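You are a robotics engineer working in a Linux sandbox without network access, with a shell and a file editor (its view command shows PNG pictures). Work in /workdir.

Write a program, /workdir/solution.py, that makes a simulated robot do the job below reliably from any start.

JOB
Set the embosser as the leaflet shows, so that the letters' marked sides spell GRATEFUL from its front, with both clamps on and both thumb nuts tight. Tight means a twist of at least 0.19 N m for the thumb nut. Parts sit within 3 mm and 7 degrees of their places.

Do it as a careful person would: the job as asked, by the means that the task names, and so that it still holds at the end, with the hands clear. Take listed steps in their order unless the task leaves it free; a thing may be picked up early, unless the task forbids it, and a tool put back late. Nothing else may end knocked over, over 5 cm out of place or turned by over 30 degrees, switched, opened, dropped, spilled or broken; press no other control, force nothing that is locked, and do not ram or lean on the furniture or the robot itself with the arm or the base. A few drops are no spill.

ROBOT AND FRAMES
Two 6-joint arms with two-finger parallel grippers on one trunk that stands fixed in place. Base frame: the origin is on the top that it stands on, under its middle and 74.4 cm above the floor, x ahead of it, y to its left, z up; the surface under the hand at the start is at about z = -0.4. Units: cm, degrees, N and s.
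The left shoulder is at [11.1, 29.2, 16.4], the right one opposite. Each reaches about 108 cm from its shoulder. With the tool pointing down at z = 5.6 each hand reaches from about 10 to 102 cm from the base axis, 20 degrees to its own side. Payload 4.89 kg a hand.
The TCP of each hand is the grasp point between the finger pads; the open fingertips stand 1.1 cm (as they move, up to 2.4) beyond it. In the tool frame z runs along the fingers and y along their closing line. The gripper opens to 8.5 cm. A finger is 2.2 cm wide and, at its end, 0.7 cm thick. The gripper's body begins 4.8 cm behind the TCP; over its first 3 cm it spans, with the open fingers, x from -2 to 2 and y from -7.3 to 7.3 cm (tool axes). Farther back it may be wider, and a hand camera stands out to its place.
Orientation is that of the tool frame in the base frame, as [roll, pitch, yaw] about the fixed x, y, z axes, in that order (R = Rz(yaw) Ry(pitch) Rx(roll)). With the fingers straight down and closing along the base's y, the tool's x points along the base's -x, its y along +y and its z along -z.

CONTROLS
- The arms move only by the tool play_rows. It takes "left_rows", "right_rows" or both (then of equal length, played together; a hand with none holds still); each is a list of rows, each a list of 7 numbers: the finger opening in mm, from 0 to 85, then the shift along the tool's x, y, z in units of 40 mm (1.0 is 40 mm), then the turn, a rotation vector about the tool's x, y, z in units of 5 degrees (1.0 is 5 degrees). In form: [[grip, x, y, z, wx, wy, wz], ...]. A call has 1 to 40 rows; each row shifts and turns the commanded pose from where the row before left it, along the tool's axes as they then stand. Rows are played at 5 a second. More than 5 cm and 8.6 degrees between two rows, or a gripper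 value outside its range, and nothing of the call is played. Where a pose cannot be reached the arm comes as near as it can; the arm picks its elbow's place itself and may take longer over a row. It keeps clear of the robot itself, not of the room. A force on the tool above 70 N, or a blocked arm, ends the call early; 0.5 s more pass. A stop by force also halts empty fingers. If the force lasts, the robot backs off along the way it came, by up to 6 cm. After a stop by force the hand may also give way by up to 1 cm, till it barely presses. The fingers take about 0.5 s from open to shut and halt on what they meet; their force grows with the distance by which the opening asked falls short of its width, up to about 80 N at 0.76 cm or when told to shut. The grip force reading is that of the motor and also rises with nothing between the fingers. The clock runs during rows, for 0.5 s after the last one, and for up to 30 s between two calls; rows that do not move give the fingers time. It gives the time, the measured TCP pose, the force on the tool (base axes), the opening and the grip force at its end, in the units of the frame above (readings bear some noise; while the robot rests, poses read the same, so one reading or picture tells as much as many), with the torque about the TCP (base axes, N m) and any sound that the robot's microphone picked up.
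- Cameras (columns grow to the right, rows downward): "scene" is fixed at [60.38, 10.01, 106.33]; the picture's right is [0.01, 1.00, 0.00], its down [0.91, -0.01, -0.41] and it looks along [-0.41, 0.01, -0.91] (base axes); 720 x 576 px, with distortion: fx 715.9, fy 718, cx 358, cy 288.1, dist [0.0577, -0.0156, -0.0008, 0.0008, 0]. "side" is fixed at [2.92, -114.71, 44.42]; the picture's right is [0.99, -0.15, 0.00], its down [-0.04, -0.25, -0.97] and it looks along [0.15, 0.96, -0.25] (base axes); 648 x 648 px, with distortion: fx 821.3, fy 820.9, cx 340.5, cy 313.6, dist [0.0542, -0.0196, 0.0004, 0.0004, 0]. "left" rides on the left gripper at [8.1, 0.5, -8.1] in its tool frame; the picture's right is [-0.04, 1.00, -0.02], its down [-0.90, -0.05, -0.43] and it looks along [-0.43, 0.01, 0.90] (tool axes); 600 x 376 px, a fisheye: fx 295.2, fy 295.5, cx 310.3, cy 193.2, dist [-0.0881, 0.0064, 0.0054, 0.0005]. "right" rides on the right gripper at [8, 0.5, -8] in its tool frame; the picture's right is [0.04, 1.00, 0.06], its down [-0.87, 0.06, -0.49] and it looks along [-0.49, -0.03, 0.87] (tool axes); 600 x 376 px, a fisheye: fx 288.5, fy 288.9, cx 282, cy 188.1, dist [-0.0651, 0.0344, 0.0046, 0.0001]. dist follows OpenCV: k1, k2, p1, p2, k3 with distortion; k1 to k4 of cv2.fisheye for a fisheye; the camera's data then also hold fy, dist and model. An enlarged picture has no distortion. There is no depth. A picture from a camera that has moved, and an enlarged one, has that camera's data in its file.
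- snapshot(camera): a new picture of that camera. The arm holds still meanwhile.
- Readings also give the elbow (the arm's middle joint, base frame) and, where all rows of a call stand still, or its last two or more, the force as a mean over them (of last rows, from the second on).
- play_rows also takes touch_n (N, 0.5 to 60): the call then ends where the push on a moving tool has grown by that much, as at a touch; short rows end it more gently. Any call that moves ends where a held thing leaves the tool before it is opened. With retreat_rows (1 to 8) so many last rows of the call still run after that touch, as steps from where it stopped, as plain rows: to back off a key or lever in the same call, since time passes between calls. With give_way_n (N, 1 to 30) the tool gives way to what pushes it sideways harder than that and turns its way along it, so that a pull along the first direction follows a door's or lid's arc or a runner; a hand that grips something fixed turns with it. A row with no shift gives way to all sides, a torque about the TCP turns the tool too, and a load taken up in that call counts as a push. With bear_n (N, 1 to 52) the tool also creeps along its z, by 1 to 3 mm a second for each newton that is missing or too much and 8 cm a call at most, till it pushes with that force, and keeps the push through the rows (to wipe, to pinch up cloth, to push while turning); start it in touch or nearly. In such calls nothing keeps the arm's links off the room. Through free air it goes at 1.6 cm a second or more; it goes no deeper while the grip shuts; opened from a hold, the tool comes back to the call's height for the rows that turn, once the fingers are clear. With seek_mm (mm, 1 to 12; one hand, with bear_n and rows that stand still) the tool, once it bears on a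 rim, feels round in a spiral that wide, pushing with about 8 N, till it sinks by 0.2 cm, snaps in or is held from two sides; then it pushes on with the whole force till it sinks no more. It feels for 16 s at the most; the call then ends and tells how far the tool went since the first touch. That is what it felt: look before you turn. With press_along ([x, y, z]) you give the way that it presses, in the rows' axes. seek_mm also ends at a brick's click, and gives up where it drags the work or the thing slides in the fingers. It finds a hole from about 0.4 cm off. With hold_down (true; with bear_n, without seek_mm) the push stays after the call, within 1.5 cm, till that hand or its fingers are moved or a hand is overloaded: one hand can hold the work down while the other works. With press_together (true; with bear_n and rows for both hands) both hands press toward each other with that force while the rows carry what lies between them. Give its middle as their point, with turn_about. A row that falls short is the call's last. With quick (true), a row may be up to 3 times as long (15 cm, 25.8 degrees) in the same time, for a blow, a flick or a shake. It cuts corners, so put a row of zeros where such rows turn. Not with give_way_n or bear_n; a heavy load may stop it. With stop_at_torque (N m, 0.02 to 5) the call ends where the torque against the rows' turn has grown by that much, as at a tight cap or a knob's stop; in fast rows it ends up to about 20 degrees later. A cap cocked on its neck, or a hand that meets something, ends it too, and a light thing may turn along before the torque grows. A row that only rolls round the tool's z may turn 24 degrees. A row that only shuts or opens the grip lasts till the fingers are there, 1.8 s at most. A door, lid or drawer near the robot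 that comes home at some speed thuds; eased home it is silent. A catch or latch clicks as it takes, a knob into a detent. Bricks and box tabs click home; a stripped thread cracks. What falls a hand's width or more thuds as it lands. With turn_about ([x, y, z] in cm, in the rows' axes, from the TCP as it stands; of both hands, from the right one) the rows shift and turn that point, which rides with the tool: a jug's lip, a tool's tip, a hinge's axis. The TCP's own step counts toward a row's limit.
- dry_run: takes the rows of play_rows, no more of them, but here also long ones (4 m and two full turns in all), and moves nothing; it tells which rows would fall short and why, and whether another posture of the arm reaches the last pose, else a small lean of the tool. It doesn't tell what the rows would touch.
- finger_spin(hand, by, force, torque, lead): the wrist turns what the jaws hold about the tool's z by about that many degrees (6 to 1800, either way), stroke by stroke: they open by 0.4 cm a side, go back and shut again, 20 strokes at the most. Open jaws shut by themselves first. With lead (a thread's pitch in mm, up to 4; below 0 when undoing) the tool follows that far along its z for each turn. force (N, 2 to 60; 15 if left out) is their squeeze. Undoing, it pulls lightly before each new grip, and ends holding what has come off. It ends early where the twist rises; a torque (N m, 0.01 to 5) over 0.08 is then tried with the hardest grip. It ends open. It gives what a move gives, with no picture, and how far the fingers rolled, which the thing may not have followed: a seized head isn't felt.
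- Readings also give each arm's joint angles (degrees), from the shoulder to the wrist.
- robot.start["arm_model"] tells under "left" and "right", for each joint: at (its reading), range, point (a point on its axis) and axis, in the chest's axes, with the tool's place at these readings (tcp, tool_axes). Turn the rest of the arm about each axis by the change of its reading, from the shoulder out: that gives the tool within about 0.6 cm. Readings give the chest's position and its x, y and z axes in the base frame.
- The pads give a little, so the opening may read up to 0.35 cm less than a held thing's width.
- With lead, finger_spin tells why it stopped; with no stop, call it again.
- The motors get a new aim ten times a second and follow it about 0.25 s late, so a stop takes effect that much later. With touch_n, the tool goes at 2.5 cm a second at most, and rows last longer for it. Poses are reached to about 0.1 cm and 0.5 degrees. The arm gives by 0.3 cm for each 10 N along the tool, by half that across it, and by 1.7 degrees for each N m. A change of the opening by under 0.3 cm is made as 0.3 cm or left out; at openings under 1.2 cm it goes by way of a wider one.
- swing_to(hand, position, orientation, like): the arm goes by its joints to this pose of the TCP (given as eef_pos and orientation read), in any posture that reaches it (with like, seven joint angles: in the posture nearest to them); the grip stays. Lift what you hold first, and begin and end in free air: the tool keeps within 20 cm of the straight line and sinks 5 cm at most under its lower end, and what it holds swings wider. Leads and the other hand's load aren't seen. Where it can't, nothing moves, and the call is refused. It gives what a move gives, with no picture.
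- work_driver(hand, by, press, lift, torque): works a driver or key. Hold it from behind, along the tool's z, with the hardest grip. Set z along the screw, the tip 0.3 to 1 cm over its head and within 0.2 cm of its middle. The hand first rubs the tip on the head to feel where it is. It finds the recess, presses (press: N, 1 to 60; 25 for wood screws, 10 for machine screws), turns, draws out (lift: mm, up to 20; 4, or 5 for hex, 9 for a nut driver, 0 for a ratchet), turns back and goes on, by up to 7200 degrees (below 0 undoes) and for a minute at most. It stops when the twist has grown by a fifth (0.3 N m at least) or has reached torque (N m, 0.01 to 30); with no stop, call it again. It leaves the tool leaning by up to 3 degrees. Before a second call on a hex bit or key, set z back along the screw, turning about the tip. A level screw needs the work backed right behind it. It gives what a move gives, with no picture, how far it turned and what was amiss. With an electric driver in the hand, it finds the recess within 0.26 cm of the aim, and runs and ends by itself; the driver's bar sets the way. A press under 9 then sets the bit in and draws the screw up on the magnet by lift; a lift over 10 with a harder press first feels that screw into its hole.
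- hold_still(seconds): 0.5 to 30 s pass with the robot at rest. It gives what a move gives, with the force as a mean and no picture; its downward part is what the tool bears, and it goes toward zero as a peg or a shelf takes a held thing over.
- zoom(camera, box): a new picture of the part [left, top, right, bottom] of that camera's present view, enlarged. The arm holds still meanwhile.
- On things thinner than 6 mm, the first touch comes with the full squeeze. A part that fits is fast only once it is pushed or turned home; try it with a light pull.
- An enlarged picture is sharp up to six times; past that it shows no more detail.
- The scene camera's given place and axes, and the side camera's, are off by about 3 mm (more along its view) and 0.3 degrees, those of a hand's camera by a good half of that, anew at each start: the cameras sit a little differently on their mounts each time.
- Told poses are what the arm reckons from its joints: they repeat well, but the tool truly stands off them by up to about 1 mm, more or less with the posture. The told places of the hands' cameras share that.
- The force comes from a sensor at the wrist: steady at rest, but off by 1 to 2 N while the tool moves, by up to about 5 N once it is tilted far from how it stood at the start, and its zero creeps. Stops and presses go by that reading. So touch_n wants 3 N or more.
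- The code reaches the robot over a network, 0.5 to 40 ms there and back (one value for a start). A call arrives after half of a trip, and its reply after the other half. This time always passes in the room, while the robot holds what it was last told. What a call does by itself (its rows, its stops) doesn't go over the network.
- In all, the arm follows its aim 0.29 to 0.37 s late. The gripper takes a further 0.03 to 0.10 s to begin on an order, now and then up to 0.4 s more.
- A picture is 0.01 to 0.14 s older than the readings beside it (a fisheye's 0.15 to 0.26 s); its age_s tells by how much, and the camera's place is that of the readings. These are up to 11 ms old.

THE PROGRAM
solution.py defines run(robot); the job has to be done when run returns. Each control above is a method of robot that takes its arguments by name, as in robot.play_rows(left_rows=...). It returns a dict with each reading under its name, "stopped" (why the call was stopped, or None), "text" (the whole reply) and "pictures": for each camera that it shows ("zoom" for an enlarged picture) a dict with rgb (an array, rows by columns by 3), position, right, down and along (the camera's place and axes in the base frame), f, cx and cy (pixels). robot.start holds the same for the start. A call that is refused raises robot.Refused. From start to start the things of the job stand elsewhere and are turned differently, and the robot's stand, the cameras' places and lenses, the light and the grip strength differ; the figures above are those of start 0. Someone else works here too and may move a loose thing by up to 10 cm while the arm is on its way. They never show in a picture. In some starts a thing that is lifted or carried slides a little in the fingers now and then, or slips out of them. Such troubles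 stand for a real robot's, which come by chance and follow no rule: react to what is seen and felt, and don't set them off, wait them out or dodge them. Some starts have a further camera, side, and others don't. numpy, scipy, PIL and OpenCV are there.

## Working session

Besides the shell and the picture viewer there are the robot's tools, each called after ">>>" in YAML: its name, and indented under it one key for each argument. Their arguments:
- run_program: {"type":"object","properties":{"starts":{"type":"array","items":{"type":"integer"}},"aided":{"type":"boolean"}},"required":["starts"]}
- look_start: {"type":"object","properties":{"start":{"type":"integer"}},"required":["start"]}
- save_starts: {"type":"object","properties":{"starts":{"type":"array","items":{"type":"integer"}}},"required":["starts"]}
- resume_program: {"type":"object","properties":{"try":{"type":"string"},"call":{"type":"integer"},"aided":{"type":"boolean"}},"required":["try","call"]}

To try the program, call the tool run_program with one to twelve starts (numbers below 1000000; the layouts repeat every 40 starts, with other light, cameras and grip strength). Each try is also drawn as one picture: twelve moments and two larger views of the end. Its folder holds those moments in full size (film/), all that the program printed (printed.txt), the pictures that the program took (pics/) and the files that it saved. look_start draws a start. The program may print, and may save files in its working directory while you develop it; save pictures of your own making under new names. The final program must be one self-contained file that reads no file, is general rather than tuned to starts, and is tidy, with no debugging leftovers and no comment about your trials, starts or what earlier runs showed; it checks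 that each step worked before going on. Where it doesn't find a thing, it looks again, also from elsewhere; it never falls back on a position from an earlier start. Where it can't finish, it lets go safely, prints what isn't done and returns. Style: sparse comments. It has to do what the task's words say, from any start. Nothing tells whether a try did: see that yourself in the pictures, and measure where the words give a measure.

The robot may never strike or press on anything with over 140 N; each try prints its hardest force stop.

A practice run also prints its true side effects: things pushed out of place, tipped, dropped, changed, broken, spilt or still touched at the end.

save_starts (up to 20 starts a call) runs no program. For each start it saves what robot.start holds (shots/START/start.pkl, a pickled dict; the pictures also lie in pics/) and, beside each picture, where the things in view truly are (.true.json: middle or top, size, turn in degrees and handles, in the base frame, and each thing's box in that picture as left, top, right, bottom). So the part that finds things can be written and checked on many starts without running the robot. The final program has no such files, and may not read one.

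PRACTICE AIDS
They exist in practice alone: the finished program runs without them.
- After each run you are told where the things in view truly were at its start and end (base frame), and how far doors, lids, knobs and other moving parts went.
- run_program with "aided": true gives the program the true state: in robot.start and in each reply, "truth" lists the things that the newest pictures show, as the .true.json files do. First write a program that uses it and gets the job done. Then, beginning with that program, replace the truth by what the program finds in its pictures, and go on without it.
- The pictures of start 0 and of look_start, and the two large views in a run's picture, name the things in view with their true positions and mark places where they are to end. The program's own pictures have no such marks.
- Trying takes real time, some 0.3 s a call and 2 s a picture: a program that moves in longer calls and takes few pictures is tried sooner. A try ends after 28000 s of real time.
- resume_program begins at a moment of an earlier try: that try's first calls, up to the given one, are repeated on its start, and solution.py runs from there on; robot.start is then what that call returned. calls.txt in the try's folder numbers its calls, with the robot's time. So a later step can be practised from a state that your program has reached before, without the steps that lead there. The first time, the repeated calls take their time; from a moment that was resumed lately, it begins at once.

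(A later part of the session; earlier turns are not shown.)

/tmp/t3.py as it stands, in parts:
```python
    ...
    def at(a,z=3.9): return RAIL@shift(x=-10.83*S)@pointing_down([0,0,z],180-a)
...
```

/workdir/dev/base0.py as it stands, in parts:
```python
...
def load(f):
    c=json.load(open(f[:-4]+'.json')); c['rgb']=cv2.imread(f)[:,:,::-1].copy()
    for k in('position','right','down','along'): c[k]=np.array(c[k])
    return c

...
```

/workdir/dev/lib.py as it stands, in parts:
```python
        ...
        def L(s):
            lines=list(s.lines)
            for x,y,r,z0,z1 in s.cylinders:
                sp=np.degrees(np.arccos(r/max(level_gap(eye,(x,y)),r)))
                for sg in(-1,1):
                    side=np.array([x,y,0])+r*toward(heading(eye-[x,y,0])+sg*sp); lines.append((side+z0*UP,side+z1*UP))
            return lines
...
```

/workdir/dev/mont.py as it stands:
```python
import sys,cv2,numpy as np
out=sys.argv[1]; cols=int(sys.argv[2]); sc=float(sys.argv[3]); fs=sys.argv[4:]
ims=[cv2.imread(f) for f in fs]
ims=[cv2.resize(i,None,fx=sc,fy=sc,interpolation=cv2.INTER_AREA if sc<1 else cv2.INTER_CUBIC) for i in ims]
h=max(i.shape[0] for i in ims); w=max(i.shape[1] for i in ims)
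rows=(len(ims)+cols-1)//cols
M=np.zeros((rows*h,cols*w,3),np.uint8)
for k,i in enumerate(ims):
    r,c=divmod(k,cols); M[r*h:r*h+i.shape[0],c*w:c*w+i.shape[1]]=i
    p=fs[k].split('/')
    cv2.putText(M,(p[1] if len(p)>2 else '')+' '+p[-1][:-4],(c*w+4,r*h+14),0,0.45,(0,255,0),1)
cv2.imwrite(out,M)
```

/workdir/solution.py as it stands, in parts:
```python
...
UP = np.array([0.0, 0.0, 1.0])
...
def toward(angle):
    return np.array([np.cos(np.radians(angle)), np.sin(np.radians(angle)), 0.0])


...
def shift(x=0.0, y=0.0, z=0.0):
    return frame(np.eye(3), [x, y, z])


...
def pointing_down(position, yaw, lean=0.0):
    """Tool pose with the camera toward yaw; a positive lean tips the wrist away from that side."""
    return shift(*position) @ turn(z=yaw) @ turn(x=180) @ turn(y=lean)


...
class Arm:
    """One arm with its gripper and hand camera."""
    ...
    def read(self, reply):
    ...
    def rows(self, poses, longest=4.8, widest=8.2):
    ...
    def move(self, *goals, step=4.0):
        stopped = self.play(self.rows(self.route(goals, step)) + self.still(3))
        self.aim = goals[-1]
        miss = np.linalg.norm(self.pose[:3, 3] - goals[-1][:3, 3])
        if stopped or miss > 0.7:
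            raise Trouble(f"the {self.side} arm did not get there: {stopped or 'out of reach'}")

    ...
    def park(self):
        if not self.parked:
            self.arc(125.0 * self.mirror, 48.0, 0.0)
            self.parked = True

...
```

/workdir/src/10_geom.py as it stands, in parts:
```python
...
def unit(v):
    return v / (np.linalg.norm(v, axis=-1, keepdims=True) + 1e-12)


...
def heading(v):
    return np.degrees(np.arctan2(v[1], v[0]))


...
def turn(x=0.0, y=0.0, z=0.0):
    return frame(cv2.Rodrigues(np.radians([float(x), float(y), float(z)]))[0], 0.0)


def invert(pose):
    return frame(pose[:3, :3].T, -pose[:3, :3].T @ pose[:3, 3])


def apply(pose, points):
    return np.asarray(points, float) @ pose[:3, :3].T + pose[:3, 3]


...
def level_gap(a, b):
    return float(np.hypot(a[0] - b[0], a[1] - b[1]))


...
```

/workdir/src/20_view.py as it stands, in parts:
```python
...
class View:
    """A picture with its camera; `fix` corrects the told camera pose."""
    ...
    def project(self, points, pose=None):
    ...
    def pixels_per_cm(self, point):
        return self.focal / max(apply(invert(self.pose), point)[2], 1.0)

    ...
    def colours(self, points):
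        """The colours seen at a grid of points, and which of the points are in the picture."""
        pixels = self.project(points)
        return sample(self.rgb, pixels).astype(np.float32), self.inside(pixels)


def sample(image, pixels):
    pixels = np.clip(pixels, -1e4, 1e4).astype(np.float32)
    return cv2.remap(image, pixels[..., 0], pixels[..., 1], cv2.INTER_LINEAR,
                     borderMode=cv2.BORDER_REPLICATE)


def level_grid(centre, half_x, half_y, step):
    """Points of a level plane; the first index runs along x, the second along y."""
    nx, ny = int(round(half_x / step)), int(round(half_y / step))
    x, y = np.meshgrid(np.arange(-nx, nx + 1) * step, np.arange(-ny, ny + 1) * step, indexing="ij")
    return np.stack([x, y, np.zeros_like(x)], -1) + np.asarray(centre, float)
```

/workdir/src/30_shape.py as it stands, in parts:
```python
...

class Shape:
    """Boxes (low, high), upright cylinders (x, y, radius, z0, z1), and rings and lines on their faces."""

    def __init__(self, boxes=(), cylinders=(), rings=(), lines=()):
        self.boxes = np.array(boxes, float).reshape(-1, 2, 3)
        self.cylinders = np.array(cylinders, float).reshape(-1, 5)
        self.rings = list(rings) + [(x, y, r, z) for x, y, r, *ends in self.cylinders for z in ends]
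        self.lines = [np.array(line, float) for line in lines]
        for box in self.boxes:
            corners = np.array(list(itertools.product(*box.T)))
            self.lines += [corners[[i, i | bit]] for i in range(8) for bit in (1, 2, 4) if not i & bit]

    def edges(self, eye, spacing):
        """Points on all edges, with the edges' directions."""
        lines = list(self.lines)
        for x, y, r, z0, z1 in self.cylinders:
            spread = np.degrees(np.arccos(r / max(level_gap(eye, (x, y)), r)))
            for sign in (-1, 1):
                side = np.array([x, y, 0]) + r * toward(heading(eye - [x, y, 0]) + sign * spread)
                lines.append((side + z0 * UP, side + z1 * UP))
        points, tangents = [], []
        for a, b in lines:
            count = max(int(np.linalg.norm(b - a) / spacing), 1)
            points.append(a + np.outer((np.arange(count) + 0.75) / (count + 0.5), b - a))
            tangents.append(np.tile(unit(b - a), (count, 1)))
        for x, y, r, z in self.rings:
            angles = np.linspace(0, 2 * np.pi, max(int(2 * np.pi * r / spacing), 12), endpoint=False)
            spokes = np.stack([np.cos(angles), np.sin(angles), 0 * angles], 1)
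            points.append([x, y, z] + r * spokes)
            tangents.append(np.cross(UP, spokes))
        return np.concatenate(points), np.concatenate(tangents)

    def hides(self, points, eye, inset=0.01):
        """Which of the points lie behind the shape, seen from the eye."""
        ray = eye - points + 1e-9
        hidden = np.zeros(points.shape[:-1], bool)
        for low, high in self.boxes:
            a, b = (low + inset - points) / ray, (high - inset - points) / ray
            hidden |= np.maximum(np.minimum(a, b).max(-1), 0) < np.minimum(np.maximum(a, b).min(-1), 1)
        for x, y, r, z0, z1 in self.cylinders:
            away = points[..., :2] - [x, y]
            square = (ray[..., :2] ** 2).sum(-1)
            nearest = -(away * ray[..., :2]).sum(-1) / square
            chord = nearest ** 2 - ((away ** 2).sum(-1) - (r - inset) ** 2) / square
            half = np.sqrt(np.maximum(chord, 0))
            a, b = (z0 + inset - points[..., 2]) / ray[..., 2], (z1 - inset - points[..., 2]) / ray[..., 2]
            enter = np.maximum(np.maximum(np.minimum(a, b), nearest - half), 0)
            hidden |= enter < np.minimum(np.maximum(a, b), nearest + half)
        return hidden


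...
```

```bash
cd /workdir && head -2 runs/012_start7/printed.txt | cut -c1-600; grep -E '^[0-9]+ ' runs/012_start7/printed.txt | awk '{printf "%s:%s ", $1,$3; if(NR%16==0) print ""}'; grep grip runs/012_start7/printed.txt | head -9
```

```text
dict_keys(['stopped', 'text', 'time', 'left_eef_pos', 'left_orientation', 'left_ft_force', 'left_ft_torque', 'left_gripper_width', 'left_finger_force', 'left_joint angles', 'left_elbow', 'right_eef_pos', 'right_orientation', 'right_ft_force', 'right_ft_torque', 'right_gripper_width', 'right_finger_force', 'right_joint angles', 'right_elbow', 'chest position', 'chest axes', 'pictures', 'arm_model', 'left_mean force', 'right_mean force'])
here [-11.246   0.038   3.89 ] F [0.1 0.5 0.9] T [-0.06  0.03  0.  ] w 4.09 0.0 None None
5:-0.01 10:0.0 15:0.02 20:0.01 25:0.0 30:0.01 35:0.0 40:0.01 45:0.01 50:0.0 55:-0.01 60:0.02 65:-0.01 70:-0.01 75:-0.01 80:0.01 
85:0.02 90:0.01 95:0.02 100:0.01 105:0.0 110:0.0 115:0.01 120:0.03 125:0.01 130:-0.01 135:0.01 140:0.03 145:0.01 150:0.01 155:0.01 160:-0.01 
165:0.01 170:0.0 175:0.01 180:0.01 185:0.02 190:-0.01 195:-0.01 200:0.03 205:0.0 210:-0.01 215:0.01 220:0.01 225:-0.01 230:-0.01 235:-0.02 240:0.02 
245:0.01 250:-0.01 255:0.01 260:-0.01 265:-0.01 270:0.0 275:0.0 280:0.02 285:0.0 290:-0.01 295:-0.01 300:0.03 305:0.02 310:0.01 315:0.02 320:0.01 
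325:0.01 330:0.03 335:0.02 340:0.0 345:0.01 350:-0.01 355:0.01 360:0.0 365:0.0 370:-0.02 375:0.0 380:0.01 385:0.0 390:0.01 395:0.15 400:0.3 
405:0.31 410:0.06 415:0.0 420:0.3 425:0.46 430:0.36 435:0.23 440:0.24 445:0.03 450:0.04 455:0.34 460:0.29 465:0.28 470:0.17 475:0.13 480:0.04 
485:0.25 490:0.02 495:-0.07 500:0.07 505:0.38 510:0.36 515:0.34 520:0.19 525:0.18 530:0.0 535:0.3 540:0.31 545:0.4 550:0.23 555:0.18 560:0.03 
565:0.41 570:0.27 575:0.08 580:-0.01 585:0.29 590:0.5 595:0.4 600:0.2 605:0.16 610:0.01 615:0.2 620:0.45 625:0.41 630:0.28 635:0.14 640:0.03 
645:0.35 650:0.22 655:0.08 660:0.03 665:0.3 670:0.5 675:0.26 680:0.27 685:0.22 690:0.09 695:0.21 700:0.47 705:0.36 710:0.28 715:0.17 720:0.11 
dict_keys(['stopped', 'text', 'time', 'left_eef_pos', 'left_orientation', 'left_ft_force', 'left_ft_torque', 'left_gripper_width', 'left_finger_force', 'left_joint angles', 'left_elbow', 'right_eef_pos', 'right_orientation', 'right_ft_force', 'right_ft_torque', 'right_gripper_width', 'right_finger_force', 'right_joint angles', 'right_elbow', 'chest position', 'chest axes', 'pictures', 'arm_model', 'left_mean force', 'right_mean force'])
grip [-11.275   0.068   3.9  ] F [0.2 0.2 1. ] T [ 0.    0.   -0.02] w 2.77 38.6 None None
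grip [-11.296   0.049   3.94 ] F [0.9 4.5 1.4] T [-0.08  0.05 -0.01] w 2.67 31.3 None None
grip [-11.255   0.088   3.9  ] F [-0.4  0.5  0.6] T [-0.03 -0.08 -0.01] w 2.77 38.2 None None
grip [-11.265   0.078   3.91 ] F [-0.1  0.4  0.2] T [-0.02 -0.05 -0.01] w 2.77 38.8 None None
grip [-11.285   0.068   3.91 ] F [1.  4.6 0.2] T [-0.1   0.01 -0.01] w 2.67 31.3 None None
grip [-11.306   0.039   3.94 ] F [0.1 3.6 1.2] T [ 0.19 -0.21  0.04] w 2.81 38.8 None None
grip [-11.306   0.039   3.9  ] F [0.4 4.2 1.5] T [-0.06  0.21  0.17] w 2.77 38.4 None None
grip [-11.245   0.078   3.91 ] F [3.3 0.2 0.6] T [ 0.07 -0.21  0.14] w 2.77 37.9 None None
```

```bash
cd /workdir && cat > /tmp/t4.py <<'E'

def run(robot):
    A=Arm(robot,'left'); B=Arm(robot,'right')
    for a in(A,B): a.move(shift(z=38-a.aim[2,3])@a.aim)
    B.park()
    def P(r,z,yaw=0,b=-10): return pointing_down(A.base*[1,1,0]+r*toward(b)+z*UP,yaw)
    A.move(P(35,30))
    for r in (22,20,17,15):
        print(r,robot.dry_run(left_rows=A.rows([P(r,5)],100,300))['text'])
    for like in ([-20,0,0,110,-70,-90,0],[-20,0,0,110,290,-90,0]):
      try:
        r=robot.swing_to(hand='left',position=P(35,30)[:3,3].tolist(),orientation=[180,0,0],like=like); print(r['text'][:400]); A.read(r); A.aim=A.pose
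        for r in (22,20,17,15):
            print(r,robot.dry_run(left_rows=A.rows([P(r,5)],100,300))['text'])
      except robot.Refused as e: print('REF',e)
    try:
        r=robot.swing_to(hand='left',position=P(16,9)[:3,3].tolist(),orientation=[180,0,0]); print(r['text'][:400])
    except robot.Refused as e: print('REF',e)
    print(robot.start['arm_model']['left']['range'])
E
cat src/*.py /tmp/t4.py > solution.py; cat dev/stats2.py | head -40
```

```text
import json,glob,pickle,numpy as np,collections
sz=collections.defaultdict(collections.Counter)
for s in range(40):
    th={}
    for f in glob.glob(f'shots/{s}/pics/*.true.json'):
        for t in json.load(open(f))['things']:
            th[(t['name'],tuple(t.get('centre',t.get('top',[]))))]=t
    for t in th.values(): sz[t['name']][tuple(t['size'])]+=1
    d=pickle.load(open(f'shots/{s}/start.pkl','rb'))
    if s<14: print(s,d['left_eef_pos'],d['left_orientation'],d['right_eef_pos'],d['right_orientation'],d['pictures']['scene']['position'],d['pictures']['scene']['f'],d['pictures']['left']['f'],d['pictures']['left']['rgb'].shape)
for k,v in sz.items(): print(k,dict(v) if len(v)<8 else list(v)[:5])
```

>>> run_program:
  starts: [7]

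```text
start 7: the program ran to its end; ended at 19 s after 19 calls; force stops 0; side effects: none; picture: runs/013_start7/film.png
truly, at the start (base frame, cm): letter g stamp middle [24.5, 29.9, 1.4], turned -84.0 degrees; letter r stamp middle [27.2, 33.2, 1.4], turned 38.0 degrees; letter a stamp middle [20.1, 33.4, 1.4], turned 157.0 degrees; letter t stamp middle [23.7, -27.4, 1.3], turned -53.0 degrees; letter e stamp middle [36.1, 34.7, 1.4], turned 41.0 degrees; letter f stamp middle [27.6, 27.6, 1.4], turned -89.0 degrees; letter u stamp middle [31.9, 36.3, 1.4], turned 17.0 degrees; letter l stamp middle [27.7, 41.2, 1.4], turned -3.0 degrees; end clamp middle [28.4, -24.9, 1.1], turned 103.0 degrees; end clamp middle [33.3, -24.9, 1.1], turned 104.0 degrees; thumb nut middle [23.1, -19.2, 0.6], turned 142.0 degrees; thumb nut middle [22.8, -32.1, 0.6], turned -165.0 degrees; leaflet middle [58.1, -3.5, 12.6], turned -86.0 degrees; bead jar middle [64.0, -37.2, 4.6], turned 150.0 degrees; letter p stamp middle [31.8, 30.5, 1.3], turned -135.0 degrees; clamp tray middle [28.5, -25.8, 0.0], turned -88.0 degrees
truly, at the end (base frame, cm): letter g stamp middle [24.5, 29.9, 1.4], turned -84.0 degrees; letter r stamp middle [27.2, 33.2, 1.4], turned 38.0 degrees; letter a stamp middle [20.1, 33.4, 1.4], turned 157.0 degrees; letter t stamp middle [23.7, -27.4, 1.3], turned -53.0 degrees; letter e stamp middle [36.1, 34.7, 1.4], turned 41.0 degrees; letter f stamp middle [27.6, 27.6, 1.4], turned -89.0 degrees; letter u stamp middle [31.9, 36.3, 1.4], turned 17.0 degrees; letter l stamp middle [27.7, 41.2, 1.4], turned -3.0 degrees; end clamp middle [28.4, -24.9, 1.1], turned 103.0 degrees; end clamp middle [33.3, -24.9, 1.1], turned 104.0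 degrees; thumb nut middle [23.1, -19.2, 0.6], turned 142.0 degrees; thumb nut middle [22.8, -32.1, 0.6], turned -165.0 degrees; letter p stamp middle [31.8, 30.5, 1.3], turned -135.0 degrees; type tray middle [28.4, 34.0, 0.1], turned -135.0 degrees; letter k stamp middle [24.9, 37.4, 1.2], turned -135.0 degrees
eft hand would fall short: row 1 (row 1: the arm would meet the robot's body; short by 0.6 cm and 0.0 degrees; no clear posture reaches the last pose from here; it does with the tool turned by [11.0, -11.0, 0.0] degrees about the base axes)
20 left hand would fall short: row 1 (row 1: the arm would meet the robot's body; short by 1.8 cm and 0.0 degrees; no clear posture reaches the last pose from here; it does with the tool turned by [11.0, -11.0, 0.0] degrees about the base axes)
17 left hand would fall short: row 1 (row 1: the arm would meet the robot's body; short by 4.3 cm and 0.0 degrees; no clear posture reaches the last pose from here; it does with the tool turned by [0.0, 15.0, 0.0] degrees about the base axes)
15 left hand would fall short: row 1 (row 1: the arm would meet the robot's body; short by 6.7 cm and 0.0 degrees; no clear posture reaches the last pose from here; it does with the tool turned by [30.0, 0.0, 0.0] degrees about the base axes)
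time: 19.3
left_eef_pos: [40.47, 35.86, 29.97]
left_orientation: [179.9, -0.1, 0.1]
left_ft_force: [0.2, 0.0, 0.1]
left_ft_torque: [0.02, 0.02, -0.01]
left_gripper_width: 8.51
left_finger_force: 0.1
left_joint angles: [-12.5, -23.4, 0.0, 115.2, 91.9, 89.9, 167.5]
left_elbow: [-10.31, 37.7, 55.4]
right_eef_pos: [-21.54, -81.28, 38.04]
right_orientation: [-179.9, 0.3, 39.0]
right_ft_force: [0.0, -0.
22 left hand would fall short: row 1 (row 1: the arm would meet the robot's body; short by 0.6 cm and 0.0 degrees; no clear posture reaches the last pose from here; it does with the tool turned by [11.0, -11.0, 0.0] degrees about the base axes)
20 left hand would fall short: row 1 (row 1: the arm would meet the robot's body; short by 1.8 cm and 0.0 degrees; no clear posture reaches the last pose from here; it does with the tool turned by [11.0, -11.0, 0.0] degrees about the base axes)
17 left hand would fall short: row 1 (row 1: the arm would meet the robot's body; short by 4.3 cm and 0.0 degrees; no clear posture reaches the last pose from here; it does with the tool turned by [0.0, 15.0, 0.0] degrees about the base axes)
15 left hand would fall short: row 1 (row 1: the arm would meet the robot's body; short by 6.7 cm and 0.0 degrees; no clear posture reaches the last pose from here; it does with the tool turned by [30.0, 0.0, 0.0] degrees about the base axes)
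REF it found no way there; nothing moved
[[-170.0, 170.0], [-95.0, 112.0], [0.0, 0.0], [2.0, 164.0], [-66.0, 273.0], [-170.0, 170.0], [-175.0, 175.0]]
```

```bash
cd /workdir && cat > dev/stripe.py <<'E'
from lib import *
ims=[]
for s in range(40):
    st=pickle.load(open(f'shots/{s}/start.pkl','rb')); v=View(st['pictures']['scene'])
    G=level_grid([42,0,1.25],45,100,0.15); c,ok=v.colours(G)
    t=np.log(cv2.GaussianBlur(c,(0,0),1)+25); red=t[...,0]-t[...,1]
    ridge=cv2.morphologyEx(red,cv2.MORPH_TOPHAT,np.ones((11,11)))*ok
    out=[]
    for th in(.12,.25):
      n,lab=cv2.connectedComponents((ridge>th).astype(np.uint8))
      for i,sl in enumerate(ndimage.find_objects(lab),1):
        m=lab[sl]==i
        if m.sum()<100: continue
        p=G[sl][m][:,:2]; e,vec=np.linalg.eigh(np.cov(p.T)); L=np.sqrt(12*e)
        if 8<L[1]<18 and L[0]<1.6: out.append((th,np.round(p.mean(0),1).tolist(),np.round(L,1).tolist(),round(float(ridge[sl][m].mean()),2)))
    print(s,out)
E
python3 dev/stripe.py
```

```text
0 [(0.12, [8.9, -17.4], [0.5, 15.7], 0.14), (0.12, [24.5, -25.4], [0.5, 8.8], 0.13), (0.12, [30.5, 0.4], [0.7, 13.4], 0.27), (0.12, [36.8, 26.3], [0.7, 8.1], 0.13), (0.25, [30.5, 0.4], [0.4, 13.2], 0.34)]
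1 [(0.12, [30.0, 2.6], [0.7, 13.5], 0.28), (0.25, [30.0, 2.6], [0.4, 13.1], 0.35)]
2 [(0.12, [10.0, 87.9], [0.4, 11.8], 0.13), (0.12, [23.1, 45.6], [0.8, 13.4], 0.32), (0.25, [23.1, 45.4], [0.5, 13.1], 0.4)]
3 [(0.12, [17.4, -32.3], [0.6, 9.4], 0.13), (0.12, [30.4, -3.0], [0.9, 13.2], 0.3), (0.12, [34.7, -30.7], [0.8, 17.2], 0.13), (0.25, [30.4, -3.0], [0.6, 12.8], 0.37)]
4 [(0.12, [27.7, -13.2], [0.9, 13.3], 0.33), (0.25, [27.7, -13.2], [0.6, 13.0], 0.41)]
5 [(0.12, [22.2, 4.1], [0.6, 12.5], 0.23), (0.25, [22.3, 4.1], [0.3, 12.2], 0.3)]
6 [(0.12, [0.4, 70.2], [1.0, 15.9], 0.14)]
7 [(0.12, [31.4, 3.5], [0.9, 13.9], 0.32), (0.25, [31.4, 3.6], [0.6, 13.6], 0.4)]
8 [(0.12, [23.9, 27.5], [0.4, 10.6], 0.13), (0.12, [29.0, -1.0], [0.9, 13.6], 0.29), (0.25, [29.0, -0.9], [0.6, 13.0], 0.36)]
9 [(0.12, [29.0, -5.2], [0.7, 12.2], 0.27), (0.25, [29.0, -5.2], [0.4, 11.8], 0.33)]
10 [(0.12, [30.9, 0.8], [0.8, 13.1], 0.29), (0.25, [30.9, 0.8], [0.5, 12.8], 0.36)]
11 [(0.12, [29.5, 0.6], [0.7, 13.5], 0.28), (0.25, [29.6, 0.5], [0.4, 13.2], 0.34)]
12 [(0.12, [25.5, 48.6], [0.8, 12.7], 0.25), (0.25, [25.5, 48.4], [0.4, 12.5], 0.32)]
13 [(0.12, [28.7, -3.6], [0.9, 13.0], 0.34), (0.25, [28.7, -3.6], [0.6, 12.7], 0.43)]
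14 [(0.12, [32.4, -2.4], [0.8, 12.1], 0.3), (0.25, [32.4, -2.4], [0.5, 11.8], 0.37)]
15 [(0.12, [28.5, -2.3], [0.9, 12.5], 0.23), (0.25, [28.6, -2.6], [0.4, 11.6], 0.3)]
16 [(0.12, [27.4, -4.4], [0.9, 13.6], 0.32), (0.25, [27.4, -4.4], [0.6, 13.3], 0.4)]
17 []
18 [(0.12, [22.0, 57.4], [0.8, 13.7], 0.25), (0.25, [22.0, 57.5], [0.4, 12.9], 0.32)]
19 [(0.12, [21.9, 37.2], [0.4, 9.4], 0.13), (0.12, [27.2, -2.8], [0.7, 12.7], 0.29), (0.25, [27.2, -2.6], [0.4, 12.9], 0.36)]
20 [(0.12, [26.6, -7.2], [0.9, 14.1], 0.35), (0.25, [26.6, -7.3], [0.7, 13.6], 0.41)]
21 [(0.12, [31.1, 0.2], [0.7, 11.9], 0.25), (0.25, [31.1, 0.2], [0.4, 11.5], 0.31)]
22 [(0.12, [28.0, -8.5], [0.7, 12.9], 0.21), (0.25, [28.0, -9.1], [0.3, 12.0], 0.27)]
23 [(0.12, [30.5, -0.7], [0.8, 13.4], 0.29), (0.25, [30.6, -0.7], [0.5, 13.1], 0.36)]
24 [(0.12, [30.6, 0.4], [0.8, 12.5], 0.28), (0.25, [30.6, 0.4], [0.5, 12.2], 0.34)]
25 [(0.12, [27.1, -5.9], [0.9, 12.1], 0.34), (0.25, [27.1, -5.9], [0.6, 11.8], 0.42)]
26 [(0.12, [29.7, 1.1], [0.8, 12.6], 0.29), (0.12, [35.1, -23.3], [0.4, 10.8], 0.13), (0.25, [29.7, 1.0], [0.5, 12.3], 0.36)]
27 [(0.12, [26.0, 5.2], [0.9, 13.5], 0.31), (0.25, [26.0, 5.1], [0.6, 13.0], 0.38)]
28 [(0.12, [31.4, 1.8], [0.9, 12.8], 0.31), (0.25, [31.4, 1.8], [0.6, 12.5], 0.39)]
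29 [(0.12, [25.2, 3.3], [0.8, 12.2], 0.28), (0.25, [25.2, 3.3], [0.5, 11.7], 0.35)]
30 [(0.12, [29.1, -6.6], [1.0, 13.8], 0.34), (0.25, [29.1, -6.6], [0.7, 13.4], 0.42)]
31 [(0.12, [28.5, -5.0], [0.7, 12.8], 0.33), (0.25, [28.5, -5.0], [0.4, 12.5], 0.41)]
32 [(0.12, [30.8, 0.3], [0.8, 12.3], 0.29), (0.25, [30.8, 0.3], [0.5, 11.9], 0.36)]
33 [(0.12, [31.0, -0.7], [0.9, 12.2], 0.28), (0.25, [31.0, -0.8], [0.6, 11.7], 0.35)]
34 []
35 [(0.12, [12.6, -31.8], [0.4, 8.3], 0.13), (0.12, [15.7, 26.6], [0.4, 14.9], 0.13), (0.12, [28.8, -4.0], [0.8, 13.5], 0.3), (0.25, [28.8, -4.1], [0.5, 13.1], 0.37)]
36 [(0.12, [32.4, -4.5], [0.9, 12.5], 0.34), (0.25, [32.4, -4.5], [0.6, 12.2], 0.41)]
37 [(0.12, [25.7, -18.9], [1.5, 11.7], 0.13), (0.12, [29.3, 5.4], [0.9, 12.4], 0.29), (0.25, [29.3, 5.4], [0.6, 11.9], 0.36)]
38 [(0.12, [12.7, 31.1], [0.7, 10.3], 0.13), (0.12, [34.7, 42.2], [0.8, 12.8], 0.29), (0.25, [34.7, 42.4], [0.5, 12.3], 0.36)]
39 [(0.12, [28.8, 5.9], [0.7, 13.0], 0.28), (0.25, [28.8, 5.8], [0.4, 12.7], 0.35)]
```

```bash
cd /workdir && python3 - <<'E'
s=open('src/30_shape.py').read()
a=s.index('class Shape:'); b=s.index('    def hides(')
new='''class Shape:
    """Boxes (low, high), upright cylinders (x, y, radius, z0, z1), and rings and lines on their faces."""

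    def __init__(self, scale, boxes=(), cylinders=(), rings=(), lines=(), fillers=()):
        boxes, fillers, lines = (scale * np.reshape(pairs, (-1, 2, 3)) for pairs in (boxes, fillers, lines))
        self.boxes = np.concatenate([boxes, fillers])
        self.cylinders = scale * np.reshape(cylinders, (-1, 5))
        self.rings = list(scale * np.reshape(rings, (-1, 4)))
        self.rings += [(x, y, r, z) for x, y, r, *ends in self.cylinders for z in ends]
        self.lines = list(lines)
        for box in boxes:
            self.lines += [corners(box)[[i, i | bit]] for i in range(8) for bit in (1, 2, 4) if not i & bit]
        self.sampled = {}
        self.points = self.creases(0.25)[0]
        self.low, self.high = self.points.min(0), self.points.max(0)
        self.middle = (self.low + self.high) / 2
        self.radius = np.linalg.norm(self.points - self.middle, axis=1).max()

    def creases(self, spacing):
        """Points on the fixed edges, with the edges' directions."""
        if spacing not in self.sampled:
            pieces = [line_points(a, b, spacing) for a, b in self.lines]
            for x, y, r, z in self.rings:
                angles = np.linspace(0, 360, max(int(2 * np.pi * r / spacing), 12), endpoint=False)
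                spokes = np.array([toward(angle) for angle in angles])
                pieces.append(([x, y, z] + r * spokes, np.cross(UP, spokes)))
            self.sampled[spacing] = np.concatenate(pieces, 1)
        return self.sampled[spacing]

    def edges(self, eye, spacing):
        """The creases, and the cylinders' outlines as the eye sees them."""
        pieces = [self.creases(spacing)]
        for x, y, r, z0, z1 in self.cylinders:
            spread = np.degrees(np.arccos(r / max(level_gap(eye, (x, y)), r)))
            for sign in (-1, 1):
                side = np.array([x, y, 0]) + r * toward(heading(eye - [x, y, 0]) + sign * spread)
                pieces.append(line_points(side + z0 * UP, side + z1 * UP, spacing))
        return np.concatenate(pieces, 1)

'''
pre='''def corners(box):
    return np.array(list(itertools.product(*np.transpose(box))))


def outline(points):
    return [(points[i - 1], points[i]) for i in range(len(points))]


def line_points(a, b, spacing):
    count = max(int(round(np.linalg.norm(b - a) / spacing)), 1)
    return a + np.outer((np.arange(count) + 0.75) / (count + 0.5), b - a), np.tile(unit(b - a), (count, 1))


'''
open('src/30_shape.py','w').write(s[:a]+pre+new+s[b:]+'''

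def edge_field(view, centre, half, step):
    """The picture's edges on a level square, as vectors of twice their angle."""
    pixels = view.project(level_grid(centre, half, half, step / 2))
    tone = sample(view.tone(max(1.0, 0.3 * step * view.pixels_per_cm(centre))), pixels)
    slopes = [slope - cv2.GaussianBlur(slope, (0, 0), 4) for slope in np.gradient(tone, axis=(0, 1))]
    doubled = ((slopes[0] + 1j * slopes[1]) ** 2).sum(2) * view.inside(pixels, 2)
    doubled /= cv2.dilate(np.abs(doubled), np.ones((9, 9))) / 3 + np.abs(doubled) + 0.02 ** 2
    return cv2.GaussianBlur(np.dstack([doubled.real, doubled.imag]).astype(np.float32), (0, 0), 1.3)[::2, ::2]


def search(views, shape, poses, half, step, rises=(0.0,), count=1):
    """Slides the poses over a level square; gives the (score, pose) at which the edges match best."""
    centre = np.mean([apply(pose, shape.middle) for pose in poses], 0)
    span = int(half / step)
    arm = int(1.3 * shape.radius / step) + 1
    slack = int(np.abs(rises).max() / step) + 1
    fields = [edge_field(view, centre, (span + arm + slack) * step, step) for view in views]
    leans = [np.clip((centre - view.eye)[:2] / (view.eye - centre)[2], -1, 1) for view in views]
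    best = np.full((2 * span + 1, 2 * span + 1), -1.0, np.float32)
    chosen = np.zeros(best.shape, int)
    for index, pose in enumerate(poses):
        scores = np.zeros((len(rises), *best.shape), np.float32)
        for view, edges, lean in zip(views, fields, leans):
            eye = apply(invert(pose), view.eye)
            points, tangents = shape.edges(eye, max(1.5 * step, shape.radius / 40))
            shown = ~shape.hides(points, eye)
            rays = apply(pose, [points[shown], points[shown] + 0.01 * tangents[shown]]) - view.eye
            cast = (view.eye - centre + rays * (centre - view.eye)[2] / rays[..., 2:])[..., :2]
            run = (cast[1] - cast[0]) @ [1, 1j]
            doubled = -run ** 2 / (np.abs(run) + 1e-9) / np.abs(run).sum()
            stencil = np.zeros((2 * arm + 1, 2 * arm + 1, 2), np.float32)
            cells = np.clip(np.rint(cast[0] / step).astype(int) + arm, 0, 2 * arm)
            np.add.at(stencil, tuple(cells.T), np.stack([doubled.real, doubled.imag], 1))
            match = cv2.matchTemplate(edges, stencil, cv2.TM_CCORR) / len(views)
            for score, rise in zip(scores, rises):
                i, j = np.rint(slack + lean * rise / step).astype(int)
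                score += match[i:i + len(best), j:j + len(best)]
        for level, score in enumerate(scores):
            chosen[score > best] = index * len(rises) + level
            best = np.maximum(best, score)
    found = []
    for i, j in peaks(best, 1.2 / step, count):
        index, level = divmod(chosen[i, j], len(rises))
        found.append((float(best[i, j]), shift((i - span) * step, (j - span) * step, rises[level]) @ poses[index]))
    return found


def peaks(scores, gap, count):
    cells = np.argwhere(scores == ndimage.maximum_filter(scores, 2 * int(gap) + 1))
    return cells[np.argsort(-scores[tuple(cells.T)])[:count]]
''')
E
cat > src/40_models.py <<'E'


# ---------------------------------------------------------------- the embosser and its parts
# Sizes are nominal; one scale, measured on the rail, applies to all of them.
# Rail: x runs to the right as seen from the front, z = 0 is the channel's floor.
# Letter: the marked side and the top of the glyph face -y. Clamp: the hole is at the origin, the block at +x.

WORD = "GRATEFUL"
WIDTHS = {"G": 1.85, "R": 1.65, "A": 1.95, "T": 1.55, "E": 1.45, "F": 1.35, "U": 1.75, "L": 1.25,
          "P": 1.55, "K": 1.65}
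GLYPHS = {  # outlines in tenths of a millimetre; a slash starts a hole
    "G": "-72,-30 -51,-54 -24,-69 24,-75 42,-72 75,-62 76,-32 27,-47 -10,-44 -27,-35 -39,-21 -45,0 -40,20 "
         "-26,35 -10,44 21,48 45,44 46,24 15,24 15,-3 79,-3 79,62 46,72 12,75 -23,69 -52,54 -72,31 -79,0",
    "R": "-69,-75 -4,-73 21,-61 30,-49 34,-29 26,-7 12,4 26,18 69,75 29,75 -6,28 -16,18 -36,14 -36,75 "
         "-69,75 / -36,-48 -36,-13 -13,-15 -3,-22 0,-33 -6,-44 -14,-47",
    "A": "-84,75 -11,-75 11,-75 84,75 50,75 29,33 -29,33 -50,75 / 16,6 0,-26 -16,6",
    "T": "-64,-75 64,-75 64,-47 15,-47 15,75 -15,75 -15,-47 -64,-47",
    "E": "-57,-75 56,-75 56,-47 -22,-47 -22,-14 52,-14 52,13 -22,13 -22,47 57,47 57,75 -57,75",
    "F": "54,-75 54,-47 -16,-47 -16,-18 54,-18 54,10 -16,10 -16,75 -54,75 -54,-75",
    "U": "-75,-75 -41,-75 -40,28 -26,42 0,48 26,42 40,28 41,-75 75,-75 75,15 70,40 55,60 30,71 0,75 "
         "-30,71 -55,60 -70,40 -75,15",
    "L": "-49,-75 -19,-75 -19,47 49,47 49,75 -49,75",
    "P": "26,-72 46,-62 58,-48 62,-32 58,-12 46,1 25,11 -25,14 -25,75 -62,75 -62,-75 0,-75 "
         "/ -25,-47 -25,-13 8,-14 22,-24 23,-37 12,-46",
    "K": "-66,-69 -38,-69 -38,-17 14,-69 51,-69 -12,-3 66,69 25,69 -38,12 -38,69 -66,69",
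}
HALF_DEPTH = 0.9
LETTER_HEIGHT = 2.48
FACE_HEIGHT = 2.6
TONGUE_HEIGHT = 1.0
BLOCK_START, BLOCK_END = 2.55, 4.0
NUT_RADIUS, NUT_HEIGHT = 1.31, 1.25
STUD_X, STUD_HEIGHT = 10.83, 2.21
RAIL_HEIGHT, WALL_HEIGHT = 1.63, 0.81
STRIPE_LENGTH, STRIPE_Y = 13.44, -2.88
TRAY_FLOOR, TRAY_RIM = 0.45, 1.1


def rectangle(half_x, half_y, z, y=0.0):
    return [(-half_x, y - half_y, z), (half_x, y - half_y, z), (half_x, y + half_y, z), (-half_x, y + half_y, z)]


def glyph_loops(letter):
    return [np.array([pair.split(",") for pair in loop.split()], float) / 100 for loop in GLYPHS[letter].split("/")]


def rail_shape(scale):
    boxes = [((-12.88, -3.59, -RAIL_HEIGHT), (12.88, 3.59, -0.08))]
    lines = outline(rectangle(STRIPE_LENGTH / 2, 0.255, 0.02, STRIPE_Y))
    cylinders, rings, walls = [], [], []
    tab = 0.46 - RAIL_HEIGHT
    for side in (-1, 1):
        section = [(1.775, 0), (1.775, WALL_HEIGHT), (1.087, WALL_HEIGHT), (0.965, 0.665), (0.965, 0)]
        ends = [[(x, side * y, z) for y, z in section] for x in (-12.48, 12.48)]
        lines += [*zip(*ends), *outline(ends[0]), *outline(ends[1])]
        walls += [np.sort([ends[0][0], ends[1][i]], 0) for i in (2, 3)]
        boxes.append(np.sort([(side * 12.88, -1.2, -RAIL_HEIGHT), (side * 15.15, 1.2, tab)], 0))
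        cylinders += [(side * STUD_X, 0, 0.307, 0, STUD_HEIGHT - 0.14), (side * 14.1, 0, 0.47, tab, tab + 0.32)]
        rings.append((side * STUD_X, 0, 0.2, STUD_HEIGHT))
    return Shape(scale, boxes, cylinders, rings, lines, walls)


def part_shape(kind, scale):
    if kind == "clamp":
        return Shape(scale, [((-1.2, -HALF_DEPTH, 0), (BLOCK_START, HALF_DEPTH, TONGUE_HEIGHT)),
                             ((BLOCK_START, -HALF_DEPTH, 0), (BLOCK_END, HALF_DEPTH, 2.2))],
                     rings=[(0, 0, 0.365, z) for z in (0, TONGUE_HEIGHT)])
    if kind == "nut":
        return Shape(scale, cylinders=[(0, 0, NUT_RADIUS, 0.11, NUT_HEIGHT - 0.11)],
                     rings=[(0, 0, r, z) for r in (0.335, NUT_RADIUS - 0.1) for z in (0, NUT_HEIGHT)])
    half = WIDTHS[kind] / 2
    lines = outline(rectangle(half - 0.07, HALF_DEPTH - 0.07, LETTER_HEIGHT + 0.02))
    for loop in glyph_loops(kind):
        lines += outline([(x, y, FACE_HEIGHT) for x, y in loop])
    return Shape(scale, [((-half, -HALF_DEPTH, 0), (half, HALF_DEPTH, LETTER_HEIGHT))], lines=lines)


def stripe_places(view, centre, half_x, half_y):
    """Where red bars as long as the rail's stripe lie, as (middle, direction), the reddest first."""
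    grid = level_grid(centre, half_x, half_y, 0.15)
    colours, shown = view.colours(grid)
    tone = np.log(cv2.GaussianBlur(colours, (0, 0), 1) + 25)
    ridge = cv2.morphologyEx(tone[..., 0] - tone[..., 1], cv2.MORPH_TOPHAT, np.ones((11, 11))) * shown
    bars = []
    for level in (0.2, 0.12):
        labels = ndimage.label(ridge > level, np.ones((3, 3)))[0]
        for label, window in enumerate(ndimage.find_objects(labels), 1):
            inside = labels[window] == label
            points = grid[window][inside]
            if len(points) > 100 and all(level_gap(points.mean(0), bar[1]) > 2 for bar in bars):
                spreads, axes = np.linalg.eigh(np.cov(points[:, :2].T))
                width, length = np.sqrt(12 * np.abs(spreads))
                if width < 1.4 and 0.75 < length / STRIPE_LENGTH < 1.2:
                    bars.append((np.percentile(ridge[window][inside], 80), points.mean(0), heading(axes[:, 1])))
    return [bar[1:] for bar in sorted(bars, key=lambda bar: -bar[0])]


def match_rail(view, middle, direction):
    """The rail round a red bar, as (score, pose, scale)."""
    matches = []
    for scale in np.arange(0.88, 1.13, 0.02):
        poses = [shift(*middle) @ turn(z=direction + flip + skew) @ shift(y=-scale * STRIPE_Y)
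                 for flip in (0, 180) for skew in (-1, 0, 1)]
        matches.append((*search([view], rail_shape(scale), poses, 1.2, 0.15)[0], scale))
    return max(matches, key=lambda match: match[0])
E
cat > dev/railtest.py <<'E'
from lib import *
import time
sc=np.load('dev/scales.npy'); R={}; ims=[]
for s in range(40):
    st=pickle.load(open(f'shots/{s}/start.pkl','rb')); v=View(st['pictures']['scene']); t=time.time()
    out=[match_rail(v,*b) for b in stripe_places(v,[42,0,1.25],45,100)[:2]]
    print(s,[(round(a,2),np.round(p[:2,3],1).tolist(),round(heading(p[:3,0])),round(k,2)) for a,p,k in out],round(sc[s],2),'%.1fs'%(time.time()-t))
    if out: R[s]=out[0]
pickle.dump(R,open('dev/rails.pkl','wb'))
E
python3 dev/railtest.py | sed 's/np.float64//g'
```

```text
0 [(0.34, [33.4, 0.2], -94, (1.0)), (0.06, [10.2, -17.8], -71, (0.88))] 1.03 2.0s
1 [(0.32, [32.9, 2.0], -99, (1.02))] 1.06 1.0s
2 [(0.35, [26.0, 46.3], -81, (1.02)), (0.06, [8.4, 87.3], 76, (0.88))] 1.04 2.0s
3 [(0.27, [33.2, -3.5], -100, (0.98))] 1.02 1.0s
4 [(0.31, [30.4, -13.7], -99, (0.98))] 1.02 1.0s
5 [(0.33, [25.0, 4.2], -88, (0.94))] 0.97 1.0s
6 [(0.09, [-0.8, 68.7], 112, (0.88))] 0.92 1.0s
7 [(0.33, [34.4, 3.4], -89, (1.04))] 1.07 1.0s
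8 [(0.23, [31.8, -1.5], -101, (1.02)), (0.09, [25.5, 28.6], -88, (0.88))] 1.07 1.9s
9 [(0.31, [31.5, -5.1], -93, (0.9))] 0.95 1.0s
10 [(0.3, [33.7, 0.8], -92, (0.98))] 1.01 1.0s
11 [(0.3, [32.4, 1.1], -82, (1.0))] 1.05 1.0s
12 [(0.33, [28.2, 48.9], -85, (0.94))] 0.97 1.1s
13 [(0.3, [31.5, -3.5], -88, (0.98))] 1.01 1.0s
14 [(0.27, [35.0, -2.7], -97, (0.9))] 0.94 1.0s
15 [(0.15, [31.2, -1.7], -78, (0.96))] 0.99 1.0s
16 [(0.33, [30.3, -4.4], -88, (1.02))] 1.03 1.0s
17 [] 0.92 0.1s
18 [(0.31, [25.0, 57.8], -82, (1.04))] 1.07 1.0s
19 [(0.32, [30.0, -2.7], -91, (0.98))] 1.0 1.0s
20 [(0.27, [29.5, -7.2], -90, (1.04))] 1.07 1.0s
21 [(0.27, [33.6, -0.1], -94, (0.9))] 0.93 1.0s
22 [(0.32, [30.9, -8.6], -89, (1.0))] 1.03 1.0s
23 [(0.28, [33.4, -0.3], -80, (1.0))] 1.03 1.0s
24 [(0.31, [33.3, 0.3], -92, (0.94))] 0.97 1.0s
25 [(0.29, [29.7, -6.2], -96, (0.9)), (0.05, [35.9, 32.2], -49, (0.88))] 0.92 1.9s
26 [(0.27, [32.4, 1.6], -78, (0.94)), (0.05, [33.8, -23.4], 85, (0.88))] 0.98 1.9s
27 [(0.24, [28.7, 6.1], -76, (1.02))] 1.04 1.0s
28 [(0.27, [34.2, 2.1], -86, (0.96))] 0.99 1.0s
29 [(0.29, [27.8, 3.0], -97, (0.92))] 0.96 1.0s
30 [(0.26, [32.1, -6.4], -87, (1.02))] 1.06 1.0s
31 [(0.3, [31.3, -5.0], -90, (0.96))] 0.99 1.0s
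32 [(0.29, [33.5, 0.5], -88, (0.92))] 0.96 1.0s
33 [(0.26, [33.6, -0.8], -90, (0.92))] 0.96 1.0s
34 [] 0.96 0.1s
35 [(0.34, [31.7, -3.8], -87, (1.0)), (0.09, [14.3, 27.4], 96, (0.88))] 1.03 2.0s
36 [(0.26, [35.1, -4.2], -82, (0.94))] 0.96 1.0s
37 [(0.26, [31.9, 5.2], -94, (0.92))] 0.96 1.0s
38 [(0.36, [37.5, 41.5], -99, (0.98)), (0.06, [11.0, 31.0], 64, (0.88))] 1.0 2.0s
39 [(0.38, [31.6, 5.5], -96, (0.98))] 1.01 1.0s
```

```bash
cd /workdir && cat >> dev/lib.py <<'E'
def truth(s):
    th={}
    for f in glob.glob(f'/workdir/shots/{s%40}/pics/*.true.json'):
        for t in json.load(open(f))['things']: th[(t['name'],tuple(t.get('centre',t.get('top',[]))))]=t
    return list(th.values())
def kind_of(t):
    n=t['name']; return n[7].upper() if n.startswith('letter') else 'clamp' if n=='end clamp' else 'nut' if n=='thumb nut' else None
E
cat > dev/clutter.py <<'E'
from lib import *
R=pickle.load(open('dev/rails.pkl','rb'))
for s in range(40):
    if s not in R or R[s][0]<.12: continue
    rail=R[s][1]; T=truth(s); parts=[t for t in T if kind_of(t)]
    pts=np.concatenate([np.linspace(t['centre'],apply(rail,[x,0,0]),30) for t in parts for x in(-11,11)])
    o=[]
    for t in T:
        if t['size'][2]>3.2 and 'centre' in t:
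            p=shift(*t['centre'])@turn(z=t['yaw']); l=apply(invert(p),pts)[:,:2]
            d=np.linalg.norm(np.maximum(np.abs(l)-np.array(t['size'][:2])/2,0),axis=1).min()
            if d<16: o.append((t['name'],t['size'][2],round(float(d),1),np.round(apply(invert(rail),t['centre'])[:2]).tolist()))
    L=apply(invert(rail),[t['centre'] for t in parts])
    print(s,len(parts),np.round(L[:,:2].min(0)),np.round(L[:,:2].max(0)),o)
E
python3 dev/clutter.py; python3 dev/mont.py view/a.png 3 0.8 shots/{5,37,38}/pics/000_scene.png $(ls shots/{5,8,32,37,38,39}/pics/000_side.png 2>/dev/null | head -3)
```

```text
0 13 [-39. -21.] [26. -3.] [('leaflet', 24.8, 13.2, [5.0, 25.0]), ('bead jar', 10.2, 13.4, [-26.0, 15.0])]
1 13 [-39. -16.] [29.  6.] [('leaflet', 28.3, 9.1, [3.0, 26.0]), ('pen pot', 9.8, 10.8, [-53.0, 11.0])]
2 13 [-43. -16.] [36.  4.] [('bead jar', 10.2, 14.3, [-42.0, 22.0])]
3 13 [-38. -16.] [34.  3.] [('leaflet', 27.3, 9.6, [-10.0, 24.0]), ('bead jar', 10.2, 8.2, [-43.0, 4.0])]
4 13 [-41.   0.] [34. 13.] [('leaflet', 24.8, 8.4, [-8.0, 28.0]), ('pen pot', 9.8, 7.7, [-39.0, 21.0])]
5 12 [-40. -19.] [29.  9.] [('leaflet', 25.1, 1.0, [2.0, 17.0])]
7 13 [-38. -14.] [35.  2.] [('leaflet', 26.2, 11.7, [7.0, 24.0])]
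8 13 [-38. -19.] [26.  2.] [('leaflet', 25.0, 8.7, [10.0, 18.0]), ('pen pot', 9.8, 12.1, [-52.0, 8.0])]
9 13 [-33. -18.] [22.  4.] [('pen pot', 9.8, 7.6, [-22.0, 16.0]), ('leaflet', 24.8, 10.0, [11.0, 20.0]), ('bead jar', 10.2, 9.7, [-45.0, 7.0])]
10 13 [-31. -19.] [23.  9.] [('leaflet', 27.8, 12.0, [7.0, 28.0]), ('bead jar', 10.2, 15.4, [-28.0, 28.0])]
11 13 [-36. -19.] [34.  4.] [('leaflet', 25.4, 12.4, [5.0, 26.0])]
12 13 [-39. -20.] [30.  1.] []
13 13 [-32.   1.] [33. 15.] [('leaflet', 24.9, 8.7, [-1.0, 30.0])]
14 13 [-33.  -9.] [31.  6.] [('leaflet', 28.7, 9.1, [-2.0, 25.0]), ('bead jar', 10.2, 12.3, [-44.0, 9.0])]
15 12 [-34. -22.] [24.  2.] [('leaflet', 26.6, 12.0, [-2.0, 23.0])]
16 12 [-35. -14.] [31.  0.] [('leaflet', 26.6, 12.5, [12.0, 22.0]), ('bead jar', 10.2, 7.9, [-23.0, 11.0])]
18 12 [-36. -21.] [35. -2.] [('leaflet', 28.0, 14.9, [-7.0, 25.0])]
19 13 [-38. -10.] [32.  8.] [('leaflet', 27.1, 11.6, [-3.0, 28.0]), ('bead jar', 10.2, 14.0, [40.0, 23.0])]
20 13 [-36.  -5.] [32. 11.] [('leaflet', 28.3, 7.3, [0.0, 28.0]), ('bead jar', 10.2, 12.6, [-41.0, 23.0])]
21 13 [-37. -14.] [29.  1.] [('leaflet', 24.6, 10.9, [6.0, 24.0]), ('bead jar', 10.2, 10.5, [-43.0, 10.0]), ('bead jar', 10.2, 7.3, [-22.0, 10.0])]
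22 12 [-35. -20.] [32.  5.] [('leaflet', 27.7, 13.0, [8.0, 26.0]), ('bead jar', 10.2, 11.4, [-28.0, 8.0])]
23 12 [-34. -17.] [32.  5.] [('leaflet', 27.1, 9.7, [4.0, 24.0])]
24 13 [-35. -17.] [32.  4.] [('leaflet', 28.5, 12.7, [-9.0, 27.0])]
25 12 [-43. -16.] [32.  6.] [('leaflet', 24.5, 13.6, [-10.0, 25.0]), ('bead jar', 10.2, 12.5, [43.0, 10.0])]
26 14 [-36. -18.] [29. 12.] [('leaflet', 26.0, 8.4, [10.0, 25.0])]
27 12 [-28. -23.] [23. -9.] [('leaflet', 26.5, 12.1, [-14.0, 22.0])]
28 13 [-36. -22.] [25. 11.] [('pen pot', 9.8, 8.0, [-35.0, 24.0]), ('leaflet', 28.6, 7.6, [-1.0, 27.0])]
29 13 [-38.  -7.] [32.  9.] [('leaflet', 27.1, 10.6, [-0.0, 27.0])]
30 13 [-25. -19.] [33.  7.] [('leaflet', 27.7, 6.7, [0.0, 23.0]), ('bead jar', 10.2, 13.5, [37.0, 22.0])]
31 13 [-42. -13.] [34.  6.] [('leaflet', 28.0, 10.0, [-8.0, 26.0]), ('bead jar', 10.2, 11.1, [33.0, 19.0])]
32 12 [-30. -21.] [35.  9.] [('leaflet', 25.9, 1.0, [-13.0, 17.0])]
33 13 [-40. -14.] [30.  0.] [('leaflet', 27.6, 12.7, [-14.0, 24.0])]
35 13 [-39. -19.] [32.  0.] [('leaflet', 26.2, 7.6, [-8.0, 21.0])]
36 12 [-39. -12.] [28.  1.] [('leaflet', 25.7, 12.8, [-6.0, 23.0])]
37 13 [-23. -19.] [33. 10.] [('leaflet', 25.4, 0.0, [-13.0, 14.0])]
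38 12 [-33. -22.] [27. -3.] []
39 12 [-32. -17.] [29.  5.] [('leaflet', 27.1, 9.2, [8.0, 23.0]), ('pen pot', 9.8, 7.3, [-24.0, 18.0]), ('bead jar', 10.2, 16.0, [-51.0, -8.0])]
```

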